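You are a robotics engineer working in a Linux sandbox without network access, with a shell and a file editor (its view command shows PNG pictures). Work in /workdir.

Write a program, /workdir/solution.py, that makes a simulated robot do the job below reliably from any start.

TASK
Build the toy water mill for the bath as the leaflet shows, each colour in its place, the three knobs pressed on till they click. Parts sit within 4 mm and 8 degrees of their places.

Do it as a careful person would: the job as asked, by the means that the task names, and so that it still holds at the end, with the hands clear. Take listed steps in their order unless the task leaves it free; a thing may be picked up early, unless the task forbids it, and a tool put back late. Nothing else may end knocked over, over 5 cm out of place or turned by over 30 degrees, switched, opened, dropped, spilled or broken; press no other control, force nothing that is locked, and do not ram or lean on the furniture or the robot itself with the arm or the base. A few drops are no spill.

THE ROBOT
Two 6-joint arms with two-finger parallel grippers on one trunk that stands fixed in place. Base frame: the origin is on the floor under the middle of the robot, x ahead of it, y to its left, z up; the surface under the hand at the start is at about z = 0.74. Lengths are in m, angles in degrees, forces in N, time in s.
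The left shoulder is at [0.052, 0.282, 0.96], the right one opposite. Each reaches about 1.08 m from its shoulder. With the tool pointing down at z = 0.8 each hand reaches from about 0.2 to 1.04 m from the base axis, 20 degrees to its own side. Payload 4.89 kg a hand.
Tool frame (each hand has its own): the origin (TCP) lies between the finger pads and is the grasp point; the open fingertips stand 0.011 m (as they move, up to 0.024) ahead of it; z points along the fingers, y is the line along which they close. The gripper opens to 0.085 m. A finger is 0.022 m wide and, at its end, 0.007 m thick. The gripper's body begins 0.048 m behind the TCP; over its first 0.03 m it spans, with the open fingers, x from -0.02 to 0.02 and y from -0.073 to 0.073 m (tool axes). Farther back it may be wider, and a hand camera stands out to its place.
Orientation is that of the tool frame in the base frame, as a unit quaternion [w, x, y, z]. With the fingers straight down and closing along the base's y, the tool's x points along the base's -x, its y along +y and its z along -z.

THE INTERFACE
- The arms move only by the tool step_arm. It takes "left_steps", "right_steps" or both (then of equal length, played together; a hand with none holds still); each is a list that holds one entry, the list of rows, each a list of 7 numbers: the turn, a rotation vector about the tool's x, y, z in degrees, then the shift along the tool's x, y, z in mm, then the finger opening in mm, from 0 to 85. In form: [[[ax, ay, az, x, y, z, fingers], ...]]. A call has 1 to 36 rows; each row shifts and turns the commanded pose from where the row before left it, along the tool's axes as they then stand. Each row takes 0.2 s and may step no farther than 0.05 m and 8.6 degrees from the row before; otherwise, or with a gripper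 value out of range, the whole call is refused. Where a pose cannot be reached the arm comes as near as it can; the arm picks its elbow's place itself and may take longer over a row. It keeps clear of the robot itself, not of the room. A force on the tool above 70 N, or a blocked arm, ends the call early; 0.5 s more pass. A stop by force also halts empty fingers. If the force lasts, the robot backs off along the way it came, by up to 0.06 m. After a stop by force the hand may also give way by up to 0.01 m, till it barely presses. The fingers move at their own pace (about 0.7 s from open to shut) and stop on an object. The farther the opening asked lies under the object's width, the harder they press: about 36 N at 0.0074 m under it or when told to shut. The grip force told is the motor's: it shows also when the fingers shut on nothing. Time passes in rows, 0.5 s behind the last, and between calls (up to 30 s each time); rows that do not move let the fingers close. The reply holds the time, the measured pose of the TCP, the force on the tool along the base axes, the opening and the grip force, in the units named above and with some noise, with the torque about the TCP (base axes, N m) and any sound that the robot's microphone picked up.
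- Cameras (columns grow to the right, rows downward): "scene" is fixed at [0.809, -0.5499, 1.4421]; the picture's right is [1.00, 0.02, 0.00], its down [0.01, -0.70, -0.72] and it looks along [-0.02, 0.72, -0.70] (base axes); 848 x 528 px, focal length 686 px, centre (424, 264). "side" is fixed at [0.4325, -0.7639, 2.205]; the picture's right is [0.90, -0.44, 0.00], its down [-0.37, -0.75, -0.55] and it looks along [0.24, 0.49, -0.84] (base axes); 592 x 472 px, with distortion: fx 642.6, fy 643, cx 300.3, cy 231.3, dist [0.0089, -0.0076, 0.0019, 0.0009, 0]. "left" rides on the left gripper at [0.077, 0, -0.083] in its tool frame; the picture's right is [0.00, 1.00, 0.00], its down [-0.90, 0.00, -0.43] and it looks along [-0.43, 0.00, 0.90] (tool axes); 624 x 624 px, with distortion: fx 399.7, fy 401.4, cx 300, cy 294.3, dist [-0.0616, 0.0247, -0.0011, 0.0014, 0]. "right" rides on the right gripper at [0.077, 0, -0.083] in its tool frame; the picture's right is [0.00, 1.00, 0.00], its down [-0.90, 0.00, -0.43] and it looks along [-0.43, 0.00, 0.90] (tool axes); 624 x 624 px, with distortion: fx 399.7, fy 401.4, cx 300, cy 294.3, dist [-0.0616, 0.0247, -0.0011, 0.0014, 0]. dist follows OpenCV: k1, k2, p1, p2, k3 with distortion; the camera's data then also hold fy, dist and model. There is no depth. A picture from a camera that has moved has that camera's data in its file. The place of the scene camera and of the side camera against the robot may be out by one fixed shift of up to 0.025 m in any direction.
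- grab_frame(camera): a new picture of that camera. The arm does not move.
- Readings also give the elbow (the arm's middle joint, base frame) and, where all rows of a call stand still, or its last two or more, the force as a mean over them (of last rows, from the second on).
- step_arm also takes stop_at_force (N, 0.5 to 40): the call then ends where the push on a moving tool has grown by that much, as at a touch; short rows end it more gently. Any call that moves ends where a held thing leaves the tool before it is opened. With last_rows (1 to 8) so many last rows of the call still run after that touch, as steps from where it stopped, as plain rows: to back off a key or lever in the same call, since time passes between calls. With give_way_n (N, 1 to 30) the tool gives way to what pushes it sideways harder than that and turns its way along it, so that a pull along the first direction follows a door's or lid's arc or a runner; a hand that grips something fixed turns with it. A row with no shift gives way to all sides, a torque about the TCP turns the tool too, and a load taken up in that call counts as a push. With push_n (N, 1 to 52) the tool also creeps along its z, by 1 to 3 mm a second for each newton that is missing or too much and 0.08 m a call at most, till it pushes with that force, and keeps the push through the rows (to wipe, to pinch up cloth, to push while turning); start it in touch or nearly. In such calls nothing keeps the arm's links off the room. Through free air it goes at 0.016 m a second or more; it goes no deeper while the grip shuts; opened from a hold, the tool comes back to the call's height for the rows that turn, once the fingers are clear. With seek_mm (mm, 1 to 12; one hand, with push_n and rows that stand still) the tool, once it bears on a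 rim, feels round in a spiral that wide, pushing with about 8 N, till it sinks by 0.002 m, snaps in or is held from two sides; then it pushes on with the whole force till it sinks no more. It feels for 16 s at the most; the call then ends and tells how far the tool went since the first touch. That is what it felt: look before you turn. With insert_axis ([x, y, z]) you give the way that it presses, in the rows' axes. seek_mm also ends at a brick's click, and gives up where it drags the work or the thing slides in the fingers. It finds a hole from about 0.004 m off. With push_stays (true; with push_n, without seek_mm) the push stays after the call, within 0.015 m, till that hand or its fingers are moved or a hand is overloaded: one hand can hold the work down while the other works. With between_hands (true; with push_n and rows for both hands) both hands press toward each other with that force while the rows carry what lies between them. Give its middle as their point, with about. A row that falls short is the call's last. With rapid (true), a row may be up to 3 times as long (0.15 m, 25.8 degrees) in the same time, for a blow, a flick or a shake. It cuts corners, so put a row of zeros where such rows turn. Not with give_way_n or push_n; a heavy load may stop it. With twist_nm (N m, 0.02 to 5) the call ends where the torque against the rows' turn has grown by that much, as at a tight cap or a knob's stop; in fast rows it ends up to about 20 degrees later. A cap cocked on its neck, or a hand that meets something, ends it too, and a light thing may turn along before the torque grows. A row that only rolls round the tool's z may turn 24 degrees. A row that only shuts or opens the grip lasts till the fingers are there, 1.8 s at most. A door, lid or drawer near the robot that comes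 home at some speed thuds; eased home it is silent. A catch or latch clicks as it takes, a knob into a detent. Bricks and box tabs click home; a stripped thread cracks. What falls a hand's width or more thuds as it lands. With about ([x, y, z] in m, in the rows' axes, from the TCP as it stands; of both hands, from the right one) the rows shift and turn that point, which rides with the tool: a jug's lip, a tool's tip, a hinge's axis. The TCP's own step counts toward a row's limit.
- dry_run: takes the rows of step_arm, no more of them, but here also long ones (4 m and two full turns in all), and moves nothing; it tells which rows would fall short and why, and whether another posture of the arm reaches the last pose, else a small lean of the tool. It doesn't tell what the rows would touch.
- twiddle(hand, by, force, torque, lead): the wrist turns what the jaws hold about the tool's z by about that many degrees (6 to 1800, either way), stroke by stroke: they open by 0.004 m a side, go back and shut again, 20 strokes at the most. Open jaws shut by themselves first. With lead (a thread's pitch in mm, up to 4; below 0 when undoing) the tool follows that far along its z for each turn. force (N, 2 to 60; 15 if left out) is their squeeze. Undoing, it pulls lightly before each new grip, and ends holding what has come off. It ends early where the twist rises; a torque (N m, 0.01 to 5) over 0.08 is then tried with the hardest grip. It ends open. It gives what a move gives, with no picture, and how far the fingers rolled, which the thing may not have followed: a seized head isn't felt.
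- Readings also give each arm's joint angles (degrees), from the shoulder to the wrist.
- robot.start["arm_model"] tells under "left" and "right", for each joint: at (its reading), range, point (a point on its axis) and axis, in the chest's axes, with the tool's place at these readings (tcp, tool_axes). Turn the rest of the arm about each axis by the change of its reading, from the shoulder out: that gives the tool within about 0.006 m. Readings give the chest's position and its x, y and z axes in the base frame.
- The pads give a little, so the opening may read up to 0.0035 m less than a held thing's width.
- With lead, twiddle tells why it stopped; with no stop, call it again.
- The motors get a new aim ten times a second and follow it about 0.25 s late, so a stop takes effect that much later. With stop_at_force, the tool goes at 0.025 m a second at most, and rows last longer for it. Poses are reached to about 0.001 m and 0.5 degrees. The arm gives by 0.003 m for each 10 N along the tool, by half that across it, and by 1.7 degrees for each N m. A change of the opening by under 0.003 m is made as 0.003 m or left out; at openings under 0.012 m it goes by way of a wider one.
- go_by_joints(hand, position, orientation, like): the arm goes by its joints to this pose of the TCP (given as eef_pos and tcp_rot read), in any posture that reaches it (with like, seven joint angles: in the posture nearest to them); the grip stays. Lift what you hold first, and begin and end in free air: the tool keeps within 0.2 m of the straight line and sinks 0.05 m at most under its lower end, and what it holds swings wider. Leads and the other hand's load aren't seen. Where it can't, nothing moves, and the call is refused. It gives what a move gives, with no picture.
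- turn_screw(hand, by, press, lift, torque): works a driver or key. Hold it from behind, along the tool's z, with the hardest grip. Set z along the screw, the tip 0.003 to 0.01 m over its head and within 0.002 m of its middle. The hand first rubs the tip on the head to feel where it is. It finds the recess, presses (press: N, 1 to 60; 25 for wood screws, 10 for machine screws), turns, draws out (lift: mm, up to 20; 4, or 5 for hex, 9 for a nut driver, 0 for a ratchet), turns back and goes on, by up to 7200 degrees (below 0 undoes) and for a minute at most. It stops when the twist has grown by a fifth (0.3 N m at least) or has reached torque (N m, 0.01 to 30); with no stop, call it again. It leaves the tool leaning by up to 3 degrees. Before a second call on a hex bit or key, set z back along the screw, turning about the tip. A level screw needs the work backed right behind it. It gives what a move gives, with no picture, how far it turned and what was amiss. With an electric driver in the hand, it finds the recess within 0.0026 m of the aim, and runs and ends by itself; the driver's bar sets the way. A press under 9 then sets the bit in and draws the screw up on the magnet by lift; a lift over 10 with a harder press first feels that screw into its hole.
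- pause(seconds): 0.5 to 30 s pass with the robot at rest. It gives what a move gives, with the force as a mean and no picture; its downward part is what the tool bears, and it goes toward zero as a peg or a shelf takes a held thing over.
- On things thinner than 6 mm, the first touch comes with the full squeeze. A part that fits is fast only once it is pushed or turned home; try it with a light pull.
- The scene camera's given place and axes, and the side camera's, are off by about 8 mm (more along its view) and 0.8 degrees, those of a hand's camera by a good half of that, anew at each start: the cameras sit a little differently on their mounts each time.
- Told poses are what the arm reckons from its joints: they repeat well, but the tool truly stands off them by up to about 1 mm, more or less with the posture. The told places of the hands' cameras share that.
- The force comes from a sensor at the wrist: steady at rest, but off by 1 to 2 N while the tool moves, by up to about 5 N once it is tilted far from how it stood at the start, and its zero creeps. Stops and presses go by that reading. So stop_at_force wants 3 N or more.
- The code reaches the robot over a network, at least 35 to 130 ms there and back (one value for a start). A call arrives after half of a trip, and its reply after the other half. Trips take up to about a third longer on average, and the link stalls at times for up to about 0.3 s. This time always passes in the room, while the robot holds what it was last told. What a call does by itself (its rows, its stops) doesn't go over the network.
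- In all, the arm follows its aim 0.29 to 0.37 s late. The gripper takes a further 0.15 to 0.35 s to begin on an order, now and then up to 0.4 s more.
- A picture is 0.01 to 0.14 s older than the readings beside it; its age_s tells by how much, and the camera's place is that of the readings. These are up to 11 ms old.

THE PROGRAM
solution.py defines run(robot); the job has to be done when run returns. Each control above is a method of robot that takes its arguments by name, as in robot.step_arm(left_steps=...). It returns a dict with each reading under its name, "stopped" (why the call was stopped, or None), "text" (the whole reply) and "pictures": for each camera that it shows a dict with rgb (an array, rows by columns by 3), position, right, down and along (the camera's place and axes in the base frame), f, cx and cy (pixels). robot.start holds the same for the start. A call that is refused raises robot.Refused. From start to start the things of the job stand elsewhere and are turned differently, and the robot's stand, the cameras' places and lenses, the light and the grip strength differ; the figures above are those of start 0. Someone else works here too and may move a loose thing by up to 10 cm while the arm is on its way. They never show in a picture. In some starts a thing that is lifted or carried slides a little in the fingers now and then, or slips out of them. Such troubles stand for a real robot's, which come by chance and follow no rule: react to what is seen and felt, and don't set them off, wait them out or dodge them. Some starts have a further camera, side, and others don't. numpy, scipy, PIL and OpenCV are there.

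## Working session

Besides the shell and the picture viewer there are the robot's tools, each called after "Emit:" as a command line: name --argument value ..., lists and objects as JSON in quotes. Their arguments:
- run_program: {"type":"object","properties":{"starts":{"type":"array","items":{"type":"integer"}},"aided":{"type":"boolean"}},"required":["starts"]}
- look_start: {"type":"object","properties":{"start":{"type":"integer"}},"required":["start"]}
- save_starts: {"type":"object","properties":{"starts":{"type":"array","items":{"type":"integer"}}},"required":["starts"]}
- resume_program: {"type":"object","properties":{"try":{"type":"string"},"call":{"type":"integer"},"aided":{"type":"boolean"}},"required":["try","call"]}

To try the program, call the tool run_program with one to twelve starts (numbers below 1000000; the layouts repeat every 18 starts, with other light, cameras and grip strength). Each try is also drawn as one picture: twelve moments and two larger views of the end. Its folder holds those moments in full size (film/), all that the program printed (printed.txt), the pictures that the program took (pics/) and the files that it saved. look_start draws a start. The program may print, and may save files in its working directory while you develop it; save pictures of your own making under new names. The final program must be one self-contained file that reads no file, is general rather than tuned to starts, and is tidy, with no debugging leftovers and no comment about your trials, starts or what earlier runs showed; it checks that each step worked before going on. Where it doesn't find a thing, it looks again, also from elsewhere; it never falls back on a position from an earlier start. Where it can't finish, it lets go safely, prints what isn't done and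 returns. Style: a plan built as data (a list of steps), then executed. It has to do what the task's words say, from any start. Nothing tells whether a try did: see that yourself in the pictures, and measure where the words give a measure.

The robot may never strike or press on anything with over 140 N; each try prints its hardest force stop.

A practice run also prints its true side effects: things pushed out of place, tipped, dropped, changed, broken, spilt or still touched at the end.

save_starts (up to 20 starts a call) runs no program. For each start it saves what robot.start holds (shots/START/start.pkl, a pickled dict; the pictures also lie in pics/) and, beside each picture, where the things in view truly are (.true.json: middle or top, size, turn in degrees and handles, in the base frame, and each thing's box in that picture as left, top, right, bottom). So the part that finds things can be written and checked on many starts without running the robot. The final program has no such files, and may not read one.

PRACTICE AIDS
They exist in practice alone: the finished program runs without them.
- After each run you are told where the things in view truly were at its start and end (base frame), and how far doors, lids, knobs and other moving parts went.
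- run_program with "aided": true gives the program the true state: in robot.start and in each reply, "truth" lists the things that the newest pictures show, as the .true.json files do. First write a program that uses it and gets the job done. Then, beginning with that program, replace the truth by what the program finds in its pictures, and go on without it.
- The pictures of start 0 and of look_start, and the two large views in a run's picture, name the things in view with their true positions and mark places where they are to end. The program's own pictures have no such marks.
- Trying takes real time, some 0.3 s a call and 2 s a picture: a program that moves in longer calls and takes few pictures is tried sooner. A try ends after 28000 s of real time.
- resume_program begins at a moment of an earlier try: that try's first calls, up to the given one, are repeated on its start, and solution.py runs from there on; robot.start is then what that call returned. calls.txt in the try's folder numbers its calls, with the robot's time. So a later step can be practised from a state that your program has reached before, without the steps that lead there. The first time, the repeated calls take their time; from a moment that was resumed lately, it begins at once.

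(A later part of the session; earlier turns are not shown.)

View /workdir/view/a.png

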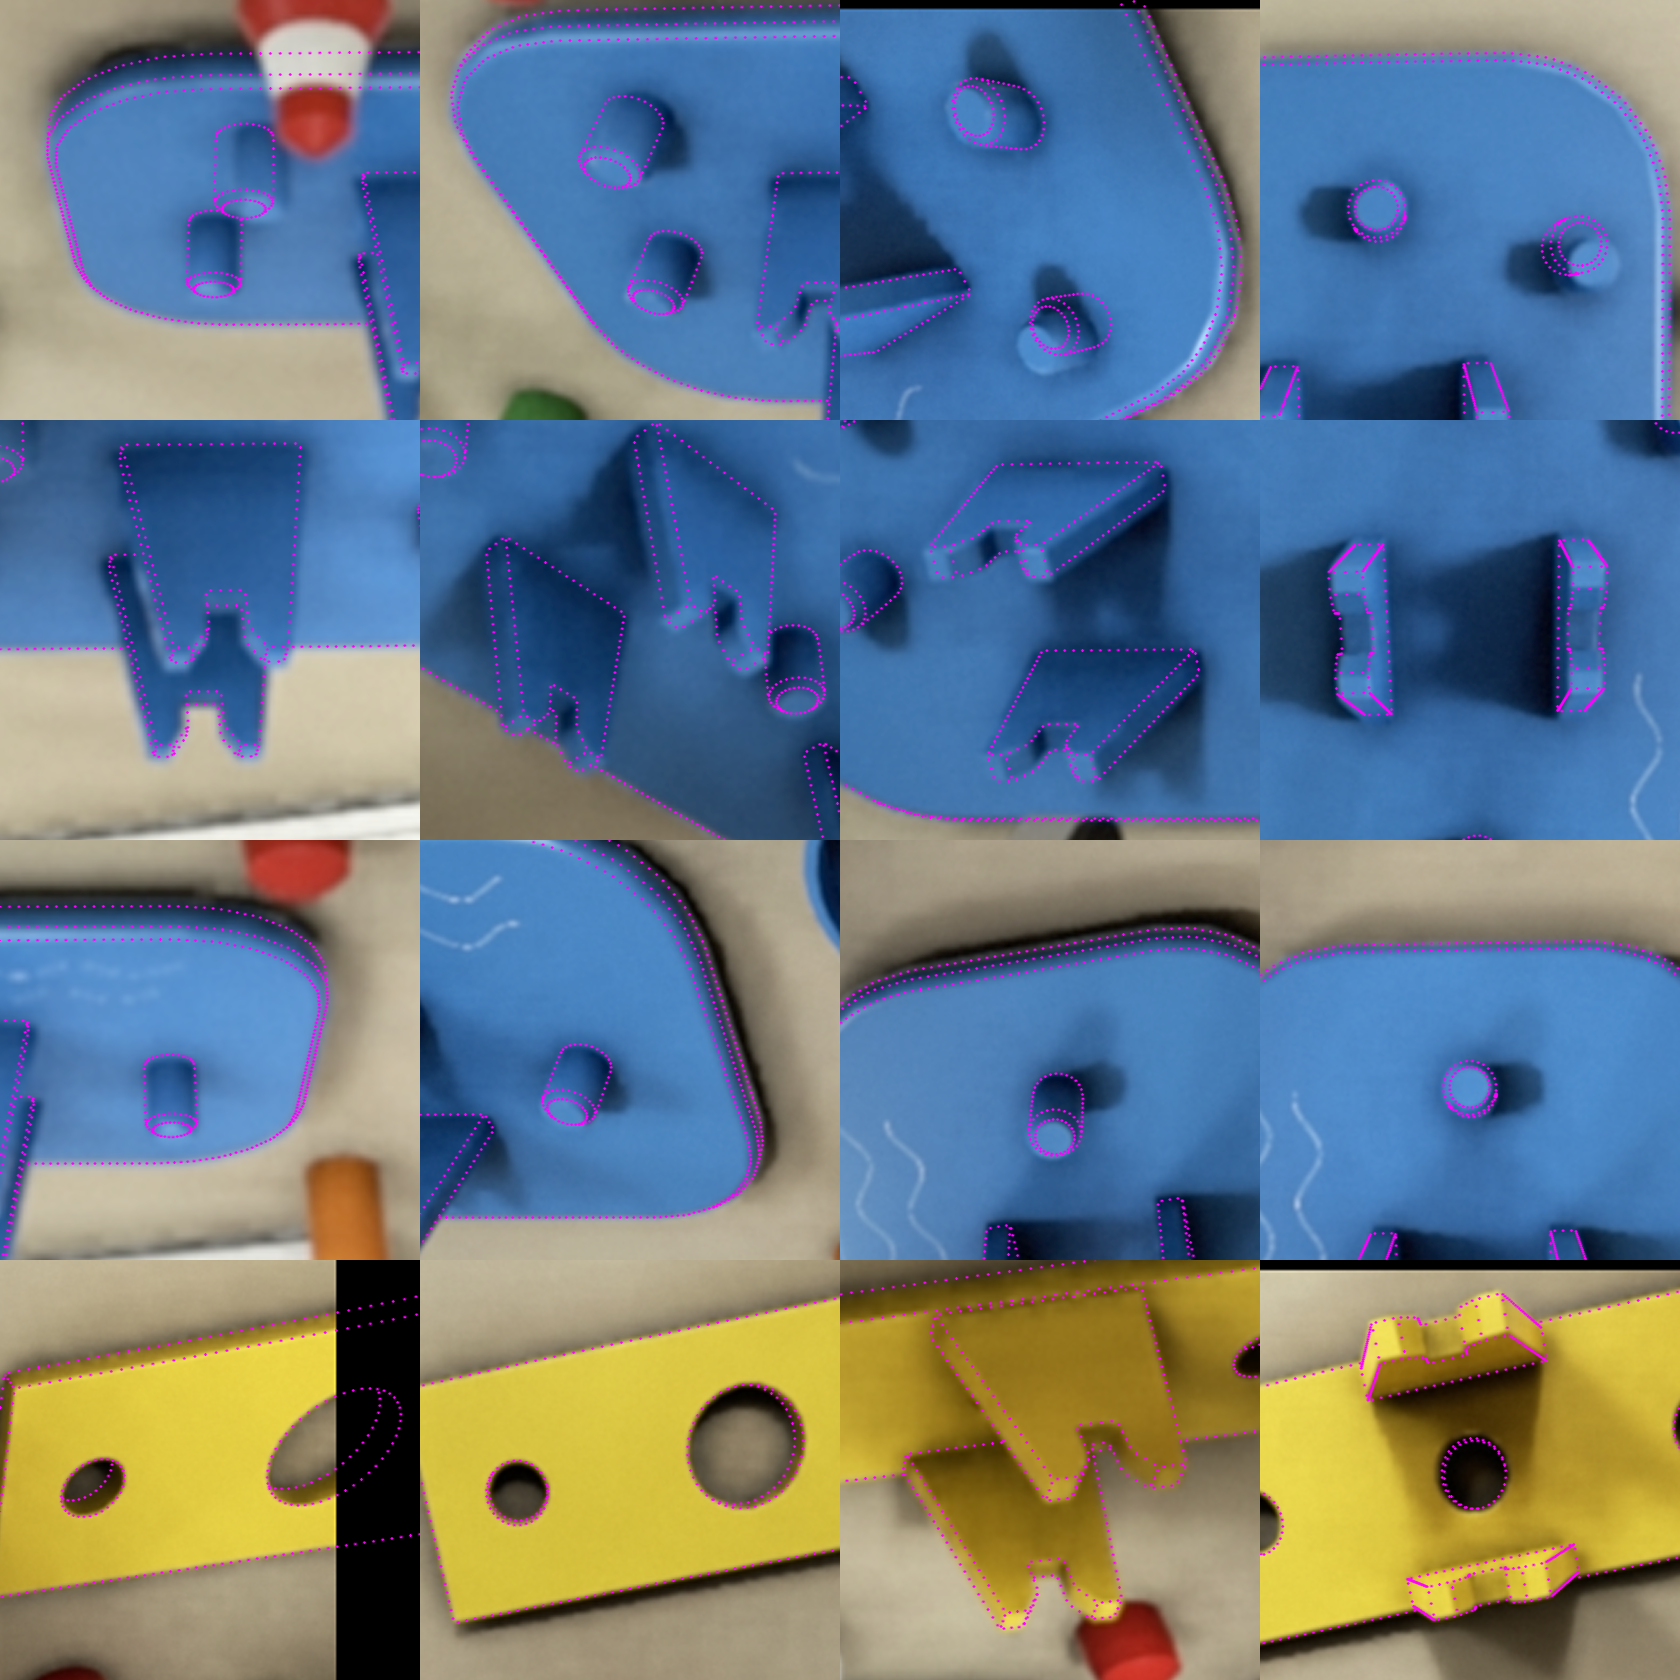

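```bash
cd /workdir; ls; ls src dev runs; cat src/10_geometry.py
```

```text
dev
pics
runs
shots
solution.py
src
start0
view
dev:
ba.py
col0.py
d1.py
d2.py
data0.py
dims.py
explib.py
fing0.py
kin.py
lib.py
mont.py

runs:
002_start0
003_start0
004_start0
005_start0

src:
10_geometry.py
20_hand.py
30_vision.py
import itertools
from dataclasses import dataclass, field
from functools import cached_property, lru_cache

import cv2
import numpy as np
from scipy import ndimage
from scipy.spatial import ConvexHull, Delaunay, cKDTree
from scipy.spatial.transform import Rotation

# ---------------------------------------------------------------------------------------------
# Geometry. Lengths are in mm, angles in degrees, poses are 4 x 4 matrices.
# ---------------------------------------------------------------------------------------------

X, Y, Z = np.eye(3)


def shift(x=0.0, y=0.0, z=0.0):
    pose = np.eye(4)
    pose[:3, 3] = x, y, z
    return pose


def turn(axis, degrees=1.0):
    pose = np.eye(4)
    pose[:3, :3] = cv2.Rodrigues(np.radians(np.asarray(axis, float) * degrees))[0]
    return pose


def inverse(pose):
    back = np.eye(4)
    back[:3, :3] = pose[:3, :3].T
    back[:3, 3] = -pose[:3, :3].T @ pose[:3, 3]
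    return back


def apply(pose, points):
    return np.asarray(points) @ pose[:3, :3].T + pose[:3, 3]


def moved(pose, step, pivot=None):
    """The pose after a step (shift, rotation vector) in its parent's axes, turning about a pivot."""
    pivot = pose[:3, 3] if pivot is None else pivot
    return shift(*(pivot + step[:3])) @ turn(step[3:]) @ shift(*-pivot) @ pose


def step_between(start, end):
    spin = Rotation.from_matrix(end[:3, :3] @ start[:3, :3].T).as_rotvec(degrees=True)
    return np.r_[end[:3, 3] - start[:3, 3], spin]


def norm(vectors):
    return np.linalg.norm(vectors, axis=-1)


def unit(vectors):
    return vectors / np.maximum(norm(vectors), 1e-12)[..., None]


def angle(a, b):
    return np.degrees(np.arccos(np.clip(unit(a) @ unit(b), -1, 1)))


def heading(vector):
    return np.degrees(np.arctan2(vector[1], vector[0]))


def wrapped(degrees, period=360):
    return (degrees + period / 2) % period - period / 2


def circle(radius, sides, centre=(0, 0), first=0.0, sweep=360.0):
    angles = np.radians(first + np.linspace(0, sweep, sides, endpoint=sweep < 360))
    return np.c_[np.cos(angles), np.sin(angles)] * radius + centre


def skin(rings):
    """Triangles that join closed, counter-clockwise rings of points, from the bottom outward and up."""
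    low, high = np.array(rings[:-1]), np.array(rings[1:])
    low_next, high_next = np.roll(low, -1, 1), np.roll(high, -1, 1)
    halves = np.stack([low, low_next, high_next], 2), np.stack([low, high_next, high], 2)
    return np.concatenate(halves).reshape(-1, 3, 3)


def level(ring, z):
    return np.c_[ring, np.full(len(ring), z)]


def lathe(profile, sides=20):
    """A turned body from its (radius, z) profile."""
    return skin([level(circle(radius, sides), z) for radius, z in profile])


def prism(outline, low, high, holes=()):
    """An upright prism on a counter-clockwise outline."""
    loops = [np.array(outline, float)] + [hole[::-1] for hole in holes]
    points = np.vstack(loops)

    def inside(point):
        return sum(cv2.pointPolygonTest(np.float32(loop), tuple(point), False) > 0 for loop in loops) == 1

    caps = [points[corners] for corners in Delaunay(points).simplices if inside(points[corners].mean(0))]
    walls = [skin([level(loop, low), level(loop, high)]) for loop in loops]
    return np.vstack([[level(cap, high) for cap in caps], [level(cap[::-1], low) for cap in caps], *walls])


def box(low, high):
    (x0, y0, z0), (x1, y1, z1) = low, high
    return prism([(x0, y0), (x1, y0), (x1, y1), (x0, y1)], z0, z1)


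class Mesh:
    """Closed pieces of triangles. Plain pieces don't have the thing's colour."""

    def __init__(self, pieces, plain=()):
        faces = np.vstack([*pieces, *plain])
        coloured = np.arange(len(faces)) < sum(map(len, pieces))
        normals = np.cross(faces[:, 1] - faces[:, 0], faces[:, 2] - faces[:, 0])
        real = norm(normals) > 1e-6
        self.faces, self.coloured = faces[real], coloured[real]
        self.normals, self.areas = unit(normals[real]), norm(normals[real]) / 2
        corners = faces.reshape(-1, 3)
        self.low, self.high = corners.min(0), corners.max(0)
        self.middle = (self.low + self.high) / 2
        self.radius = norm(corners - self.middle).max()

    @cached_property
    def edges(self):
        """Points along the coloured pieces' ridges: (point, direction, the two faces' normals)."""
        waiting, rows = {}, []
        for index in np.flatnonzero(self.coloured):
            corners = [tuple(corner) for corner in np.round(self.faces[index], 4)]
            for a, b in zip(corners, corners[1:] + corners[:1]):
                other = waiting.pop((b, a), None)
                if other is None:
                    waiting[a, b] = index
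                    continue
                along, normals = np.subtract(b, a), self.normals[[index, other]]
                if np.cross(*normals) @ unit(along) > 0.02:
                    count = int(np.ceil(norm(along) / 2))
                    rows += [(a + along * (k + 0.5) / count, unit(along), *normals) for k in range(count)]
        return np.array(rows).transpose(1, 0, 2)

    def surface(self, spacing):
        """Evenly spread points on the surface, and whether each lies on a coloured piece."""
        random = np.random.default_rng(0)
        count = int(12 * self.areas.sum() / spacing ** 2)
        chosen = random.choice(len(self.faces), count, p=self.areas / self.areas.sum())
        points = np.einsum("nk,nkj->nj", random.dirichlet([0.6] * 3, count), self.faces[chosen])
        _, first = np.unique(np.round((points - self.middle) / spacing), axis=0, return_index=True)
        return points[first], self.coloured[chosen[first]]

    def cast(self, pose, eye, rays):
        """How far each unit ray from the eye runs to the mesh (inf for a miss), and the face it meets."""
        eye, rays = apply(inverse(pose), eye), rays @ pose[:3, :3]
        depth, face = np.full(len(rays), np.inf), np.zeros(len(rays), int)
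        near = np.flatnonzero(norm(np.cross(rays, self.middle - eye)) < self.radius)
        front = np.flatnonzero(np.einsum("nj,nj->n", eye - self.faces[:, 0], self.normals) > 1e-3)
        if len(near) and len(front):
            a, b, c = np.linalg.inv(self.faces[front] - eye).transpose(2, 1, 0).astype(np.float32)
            a, b, c = (rays[near].astype(np.float32) @ corner for corner in (a, b, c))
            nearness = np.where(np.minimum(np.minimum(a, b), c) >= 0, a + b + c, 0)
            face[near] = front[nearness.argmax(1)]
            with np.errstate(divide="ignore"):
                depth[near] = 1 / nearness.max(1)
        return depth, face
```

```bash
cd /workdir; cat src/20_hand.py; cat src/30_vision.py
```

```text
# ---------------------------------------------------------------------------------------------
# The hand, in its tool frame.
# ---------------------------------------------------------------------------------------------

NOMINAL_MOUNT = shift(76.9, 0, -83) @ turn(Y, -25.51) @ turn(Z, 90)
PAD_LENGTH, PAD_HALF_WIDTH, PAD_THICKNESS = 37.5, 11.0, 7.5


def tip_reach(opening):
    """How far the fingertips stand ahead of the TCP: they swing on links as they close."""
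    return np.sqrt(57.5 ** 2 - (opening / 2 - 5.7) ** 2) - 33.0


def finger_boxes(opening):
    """One finger (the one at +y) as boxes: pad, its holder, and the links."""
    inner, tip = opening / 2, tip_reach(opening)
    return [((-11, inner, tip - PAD_LENGTH), (11, inner + PAD_THICKNESS, tip)),
            ((-8, inner + 7, tip - 40), (8, inner + 14, tip - 11)),
            ((-20, inner + 1, tip - 58), (20, inner + 15, tip - 37)),
            ((-14, inner + 7, tip - 58), (14, inner + 32, tip - 40)),
            ((-20, 6 + inner * 0.3, -85), (20, 54 + inner * 0.45, tip - 56))]


def mirrored(low, high):
    return (low[0], -high[1], low[2]), (high[0], -low[1], high[2])


@lru_cache(maxsize=None)
def hand_meshes(opening):
    """What of the hand can hide things from its camera."""
    pad, *links = finger_boxes(opening)
    links = [(np.subtract(low, 1), np.add(high, 1)) for low, high in links]
    finger = [pad, *links]
    return [Mesh([box(*corners) for corners in finger]), Mesh([box(*mirrored(*corners)) for corners in finger]),
            Mesh([box((-11, -18, -70), (11, 18, -47)), box((-30, -40, -100), (24, 40, -58))])]


# ---------------------------------------------------------------------------------------------
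# Pictures: colours, outlines and the fit of a pose to them.
# ---------------------------------------------------------------------------------------------

TABLE_TINT = np.array([1.10, 1.02, 0.88], np.float32)
# Per colour: the hue's middle and half width, and the saturation at which it begins to count.
HUES = {"red": (2, 12, 0.36), "orange": (25, 10, 0.58), "yellow": (52, 11, 0.42), "green": (108, 40, 0.26),
        "teal": (178, 18, 0.26), "blue": (216, 20, 0.26), "purple": (274, 28, 0.22), "pink": (333, 17, 0.22)}


def ramp(values, low, high):
    return np.clip((values - low) / (high - low), 0, 1)


def sample(image, pixels):
    pixels = np.float32(pixels)
    return cv2.remap(image, pixels[..., 0], pixels[..., 1], cv2.INTER_LINEAR, borderMode=cv2.BORDER_REPLICATE)


class View:
    """A hand camera's picture, with the tool's pose, the camera's mount and the finger opening."""

    def __init__(self, picture, tool, mount, opening):
        self.rgb, self.tool, self.mount, self.opening = picture["rgb"], tool, mount, opening
        self.focus = np.array([picture["f"], picture.get("fy", picture["f"])])
        self.centre = np.array([picture["cx"], picture["cy"]])
        self.distortion = picture.get("dist", np.zeros(5))
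        self.gain = np.ones(3, np.float32)
        self.maps = {}

    @property
    def camera(self):
        return self.tool @ self.mount

    def project(self, points):
        """Pixels of points; those far outside the lens's field land far outside the picture."""
        local = apply(inverse(self.camera), points)
        flat = local[..., :2] / np.maximum(local[..., 2:], 1e-3)
        flat = np.clip(flat, -1.5, 1.5)
        x, y = flat[..., 0], flat[..., 1]
        k1, k2, p1, p2, k3 = self.distortion
        r2 = x * x + y * y
        scale = 1 + r2 * (k1 + r2 * (k2 + r2 * k3))
        bent = np.stack([x * scale + 2 * p1 * x * y + p2 * (r2 + 2 * x * x),
                         y * scale + 2 * p2 * x * y + p1 * (r2 + 2 * y * y)], -1)
        return bent * self.focus + self.centre

    def shows(self, pixels, margin=0):
        return np.all((pixels > margin) & (pixels < np.array(self.rgb.shape[1::-1]) - 1 - margin), -1)

    @cached_property
    def image(self):
        return cv2.GaussianBlur(np.float32(self.rgb) * self.gain / 255, (0, 0), 0.6)

    @cached_property
    def hsv(self):
        return cv2.split(cv2.cvtColor(cv2.GaussianBlur(self.image, (0, 0), 0.6), cv2.COLOR_RGB2HSV))

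    def colour(self, name):
        """How surely each pixel has the colour, from 0 to 1."""
        if name not in self.maps:
            hue, saturation, value = self.hsv
            if name == "white":
                share = ramp(saturation, 0.16, 0.09) * ramp(value, 0.2, 0.35)
            elif name == "black":
                share = ramp(value, 0.3, 0.18)
            else:
                middle, width, least = HUES[name]
                share = ramp(np.abs(wrapped(hue - middle)), width + 3, width - 3)
                share = share * ramp(saturation, least - 0.06, least + 0.06) * ramp(saturation * value, 0.03, 0.07)
            self.maps[name] = np.float32(share)
        return self.maps[name]

    def find_edges(self, pixels, normals, colour, reach):
        """How far along each outward normal the colour's edge lies, in pixels, and how clear it is."""
        steps = np.arange(-reach - 4.5, reach + 4.6, 0.5)
        lines = pixels[:, None] + steps[:, None] * normals[:, None]
        sideways = normals[:, None, ::-1] * [1, -1]
        shades = sum(sample(self.image, lines + k * sideways) for k in (-1, 0, 1)) / 3
        share = ndimage.uniform_filter1d(sample(self.colour(colour), lines), 5, axis=1)
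        change = np.roll(shades, -1, 1) - np.roll(shades, 1, 1)
        slope = norm(change - 0.4 * change.mean(-1, keepdims=True))
        leaving = np.roll(share, 6, 1) - np.roll(share, -6, 1)
        peak = (slope >= np.roll(slope, 1, 1)) & (slope > np.roll(slope, -1, 1)) & (np.abs(steps) <= reach)
        clearness = peak * ramp(slope, 0.004, 0.05) * ramp(leaving, 0.15, 0.7)
        rank = clearness * slope ** 0.5 * (1 - 0.5 * (steps / reach) ** 2)
        rows, best = np.arange(len(pixels)), np.clip(rank.argmax(1), 1, len(steps) - 2)
        before, here, after = (slope[rows, best + k] for k in (-1, 0, 1))
        fine = (after - before) / np.maximum(2 * (2 * here - before - after), 1e-9)
        return steps[best] + 0.5 * np.clip(fine, -1, 1), clearness[rows, best]


def outline(part, pose, view, others):
    """Points of the part's visible outline in its own frame, and the directions that lead out of it."""
    mesh, eye = part.mesh, view.camera[:3, 3]
    points, along, first, second = mesh.edges
    to_eye = apply(inverse(pose), eye) - points
    facing_first, facing_second = (np.sum(normal * to_eye, 1) > 0 for normal in (first, second))
    keep = np.flatnonzero((facing_first != facing_second) & (norm(np.cross(along, unit(to_eye))) > 0.3))
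    pixels = view.project(apply(pose, points[keep]))
    keep = keep[view.shows(pixels, 8)]
    out = unit(np.cross(along[keep], to_eye[keep]))
    out *= np.sign(np.sum(out * (first[keep] + second[keep]), 1))[:, None]
    out *= norm(to_eye[keep])[:, None] / view.focus[0]
    probes = apply(pose, points[keep] + np.multiply.outer([-2.2, 0.4, 3.0], out))
    rays, depth = unit(probes - eye).reshape(-1, 3), norm(to_eye[keep])
    own, face = (result.reshape(3, -1) for result in mesh.cast(pose, eye, rays))
    front = np.where(facing_first[keep, None], first[keep], second[keep])
    clean = np.isfinite(own[0]) & np.isinf(own[1:]).all(0) & mesh.coloured[face[0]]
    clean &= np.sum(mesh.normals[face[0]] * front, 1) > 0.35
    hands = [(shape, view.tool, None) for shape in hand_meshes(round(view.opening))]
    for shape, place, colour in hands + [(other.mesh, other.pose, other.colour) for other in others]:
        rest = np.tile(clean, 3)
        met = shape.cast(place, eye, rays[rest])[0].reshape(3, -1).min(0, initial=np.inf)
        clean[clean] = np.isinf(met) if colour == part.colour else met > depth[clean]
    keep, out = keep[clean], out[clean]
    _, spread = np.unique(np.round(view.project(apply(pose, points[keep])) / 3), axis=0, return_index=True)
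    return points[keep[spread]], out[spread]


@dataclass
class Fit:
    """A fitted pose, the share of the outline that the pictures confirm, and the pose's uncertainty."""
    pose: np.ndarray
    support: float
    count: int
    spread: np.ndarray


def fit_pose(trace, pose, pivot, freedom, reaches):
    """Moves a pose till traced edges lie on the pictures' edges.

    trace(pose) yields (view, colour, points, outward directions) in the pose's own frame.
    freedom holds the expected errors of the given pose: three shifts and three turns about the pivot.
    """
    start, step = pose, np.zeros(6)
    pivot, prior = apply(pose, pivot), np.diag(np.asarray(freedom, float) ** -2)
    support, count, information = 0.0, 0, prior
    for reach in reaches:
        rows = []
        for view, colour, points, out in trace(pose):
            if len(points):
                world = apply(pose, points)
                pixels = view.project(world)
                rate = np.stack([view.project(world + 0.05 * axis) - pixels for axis in (X, Y, Z)], -1) / 0.05
                normals = unit(np.einsum("nij,nj->ni", rate, out @ pose[:3, :3].T))
                pull = np.einsum("ni,nij->nj", normals, rate)
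                twist = np.radians(np.cross(world - pivot - step[:3], pull))
                rows.append(np.c_[pull, twist, np.transpose(view.find_edges(pixels, normals, colour, reach))])
        if not rows:
            break
        rows = np.vstack(rows)
        slopes, gaps, clearness = rows[:, :6], rows[:, 6], rows[:, 7]
        change = np.zeros(6)
        for scale in np.geomspace(reach, max(0.5, reach / 6), 8):
            weights = clearness / (1 + ((gaps - slopes @ change) / scale) ** 2) ** 2 / 2
            information = slopes.T * weights @ slopes + prior
            change = np.linalg.solve(information, slopes.T * weights @ gaps - prior @ step)
        step = step + change
        pose = moved(start, step, pivot)
        count = int(np.sum((clearness > 0.2) & (np.abs(gaps - slopes @ change) < 1.2)))
        support = count / len(rows)
    return Fit(pose, support, count, np.sqrt(np.diag(np.linalg.inv(information))))


def fit_part(part, views, others, freedom, pose=None, reaches=(10, 5, 2.5)):
    others = [other for other in others if other is not part]

    def trace(at):
        return [(view, part.colour, *outline(part, at, view, others)) for view in views]

    return fit_pose(trace, part.pose if pose is None else pose, part.mesh.middle, freedom, reaches)
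```

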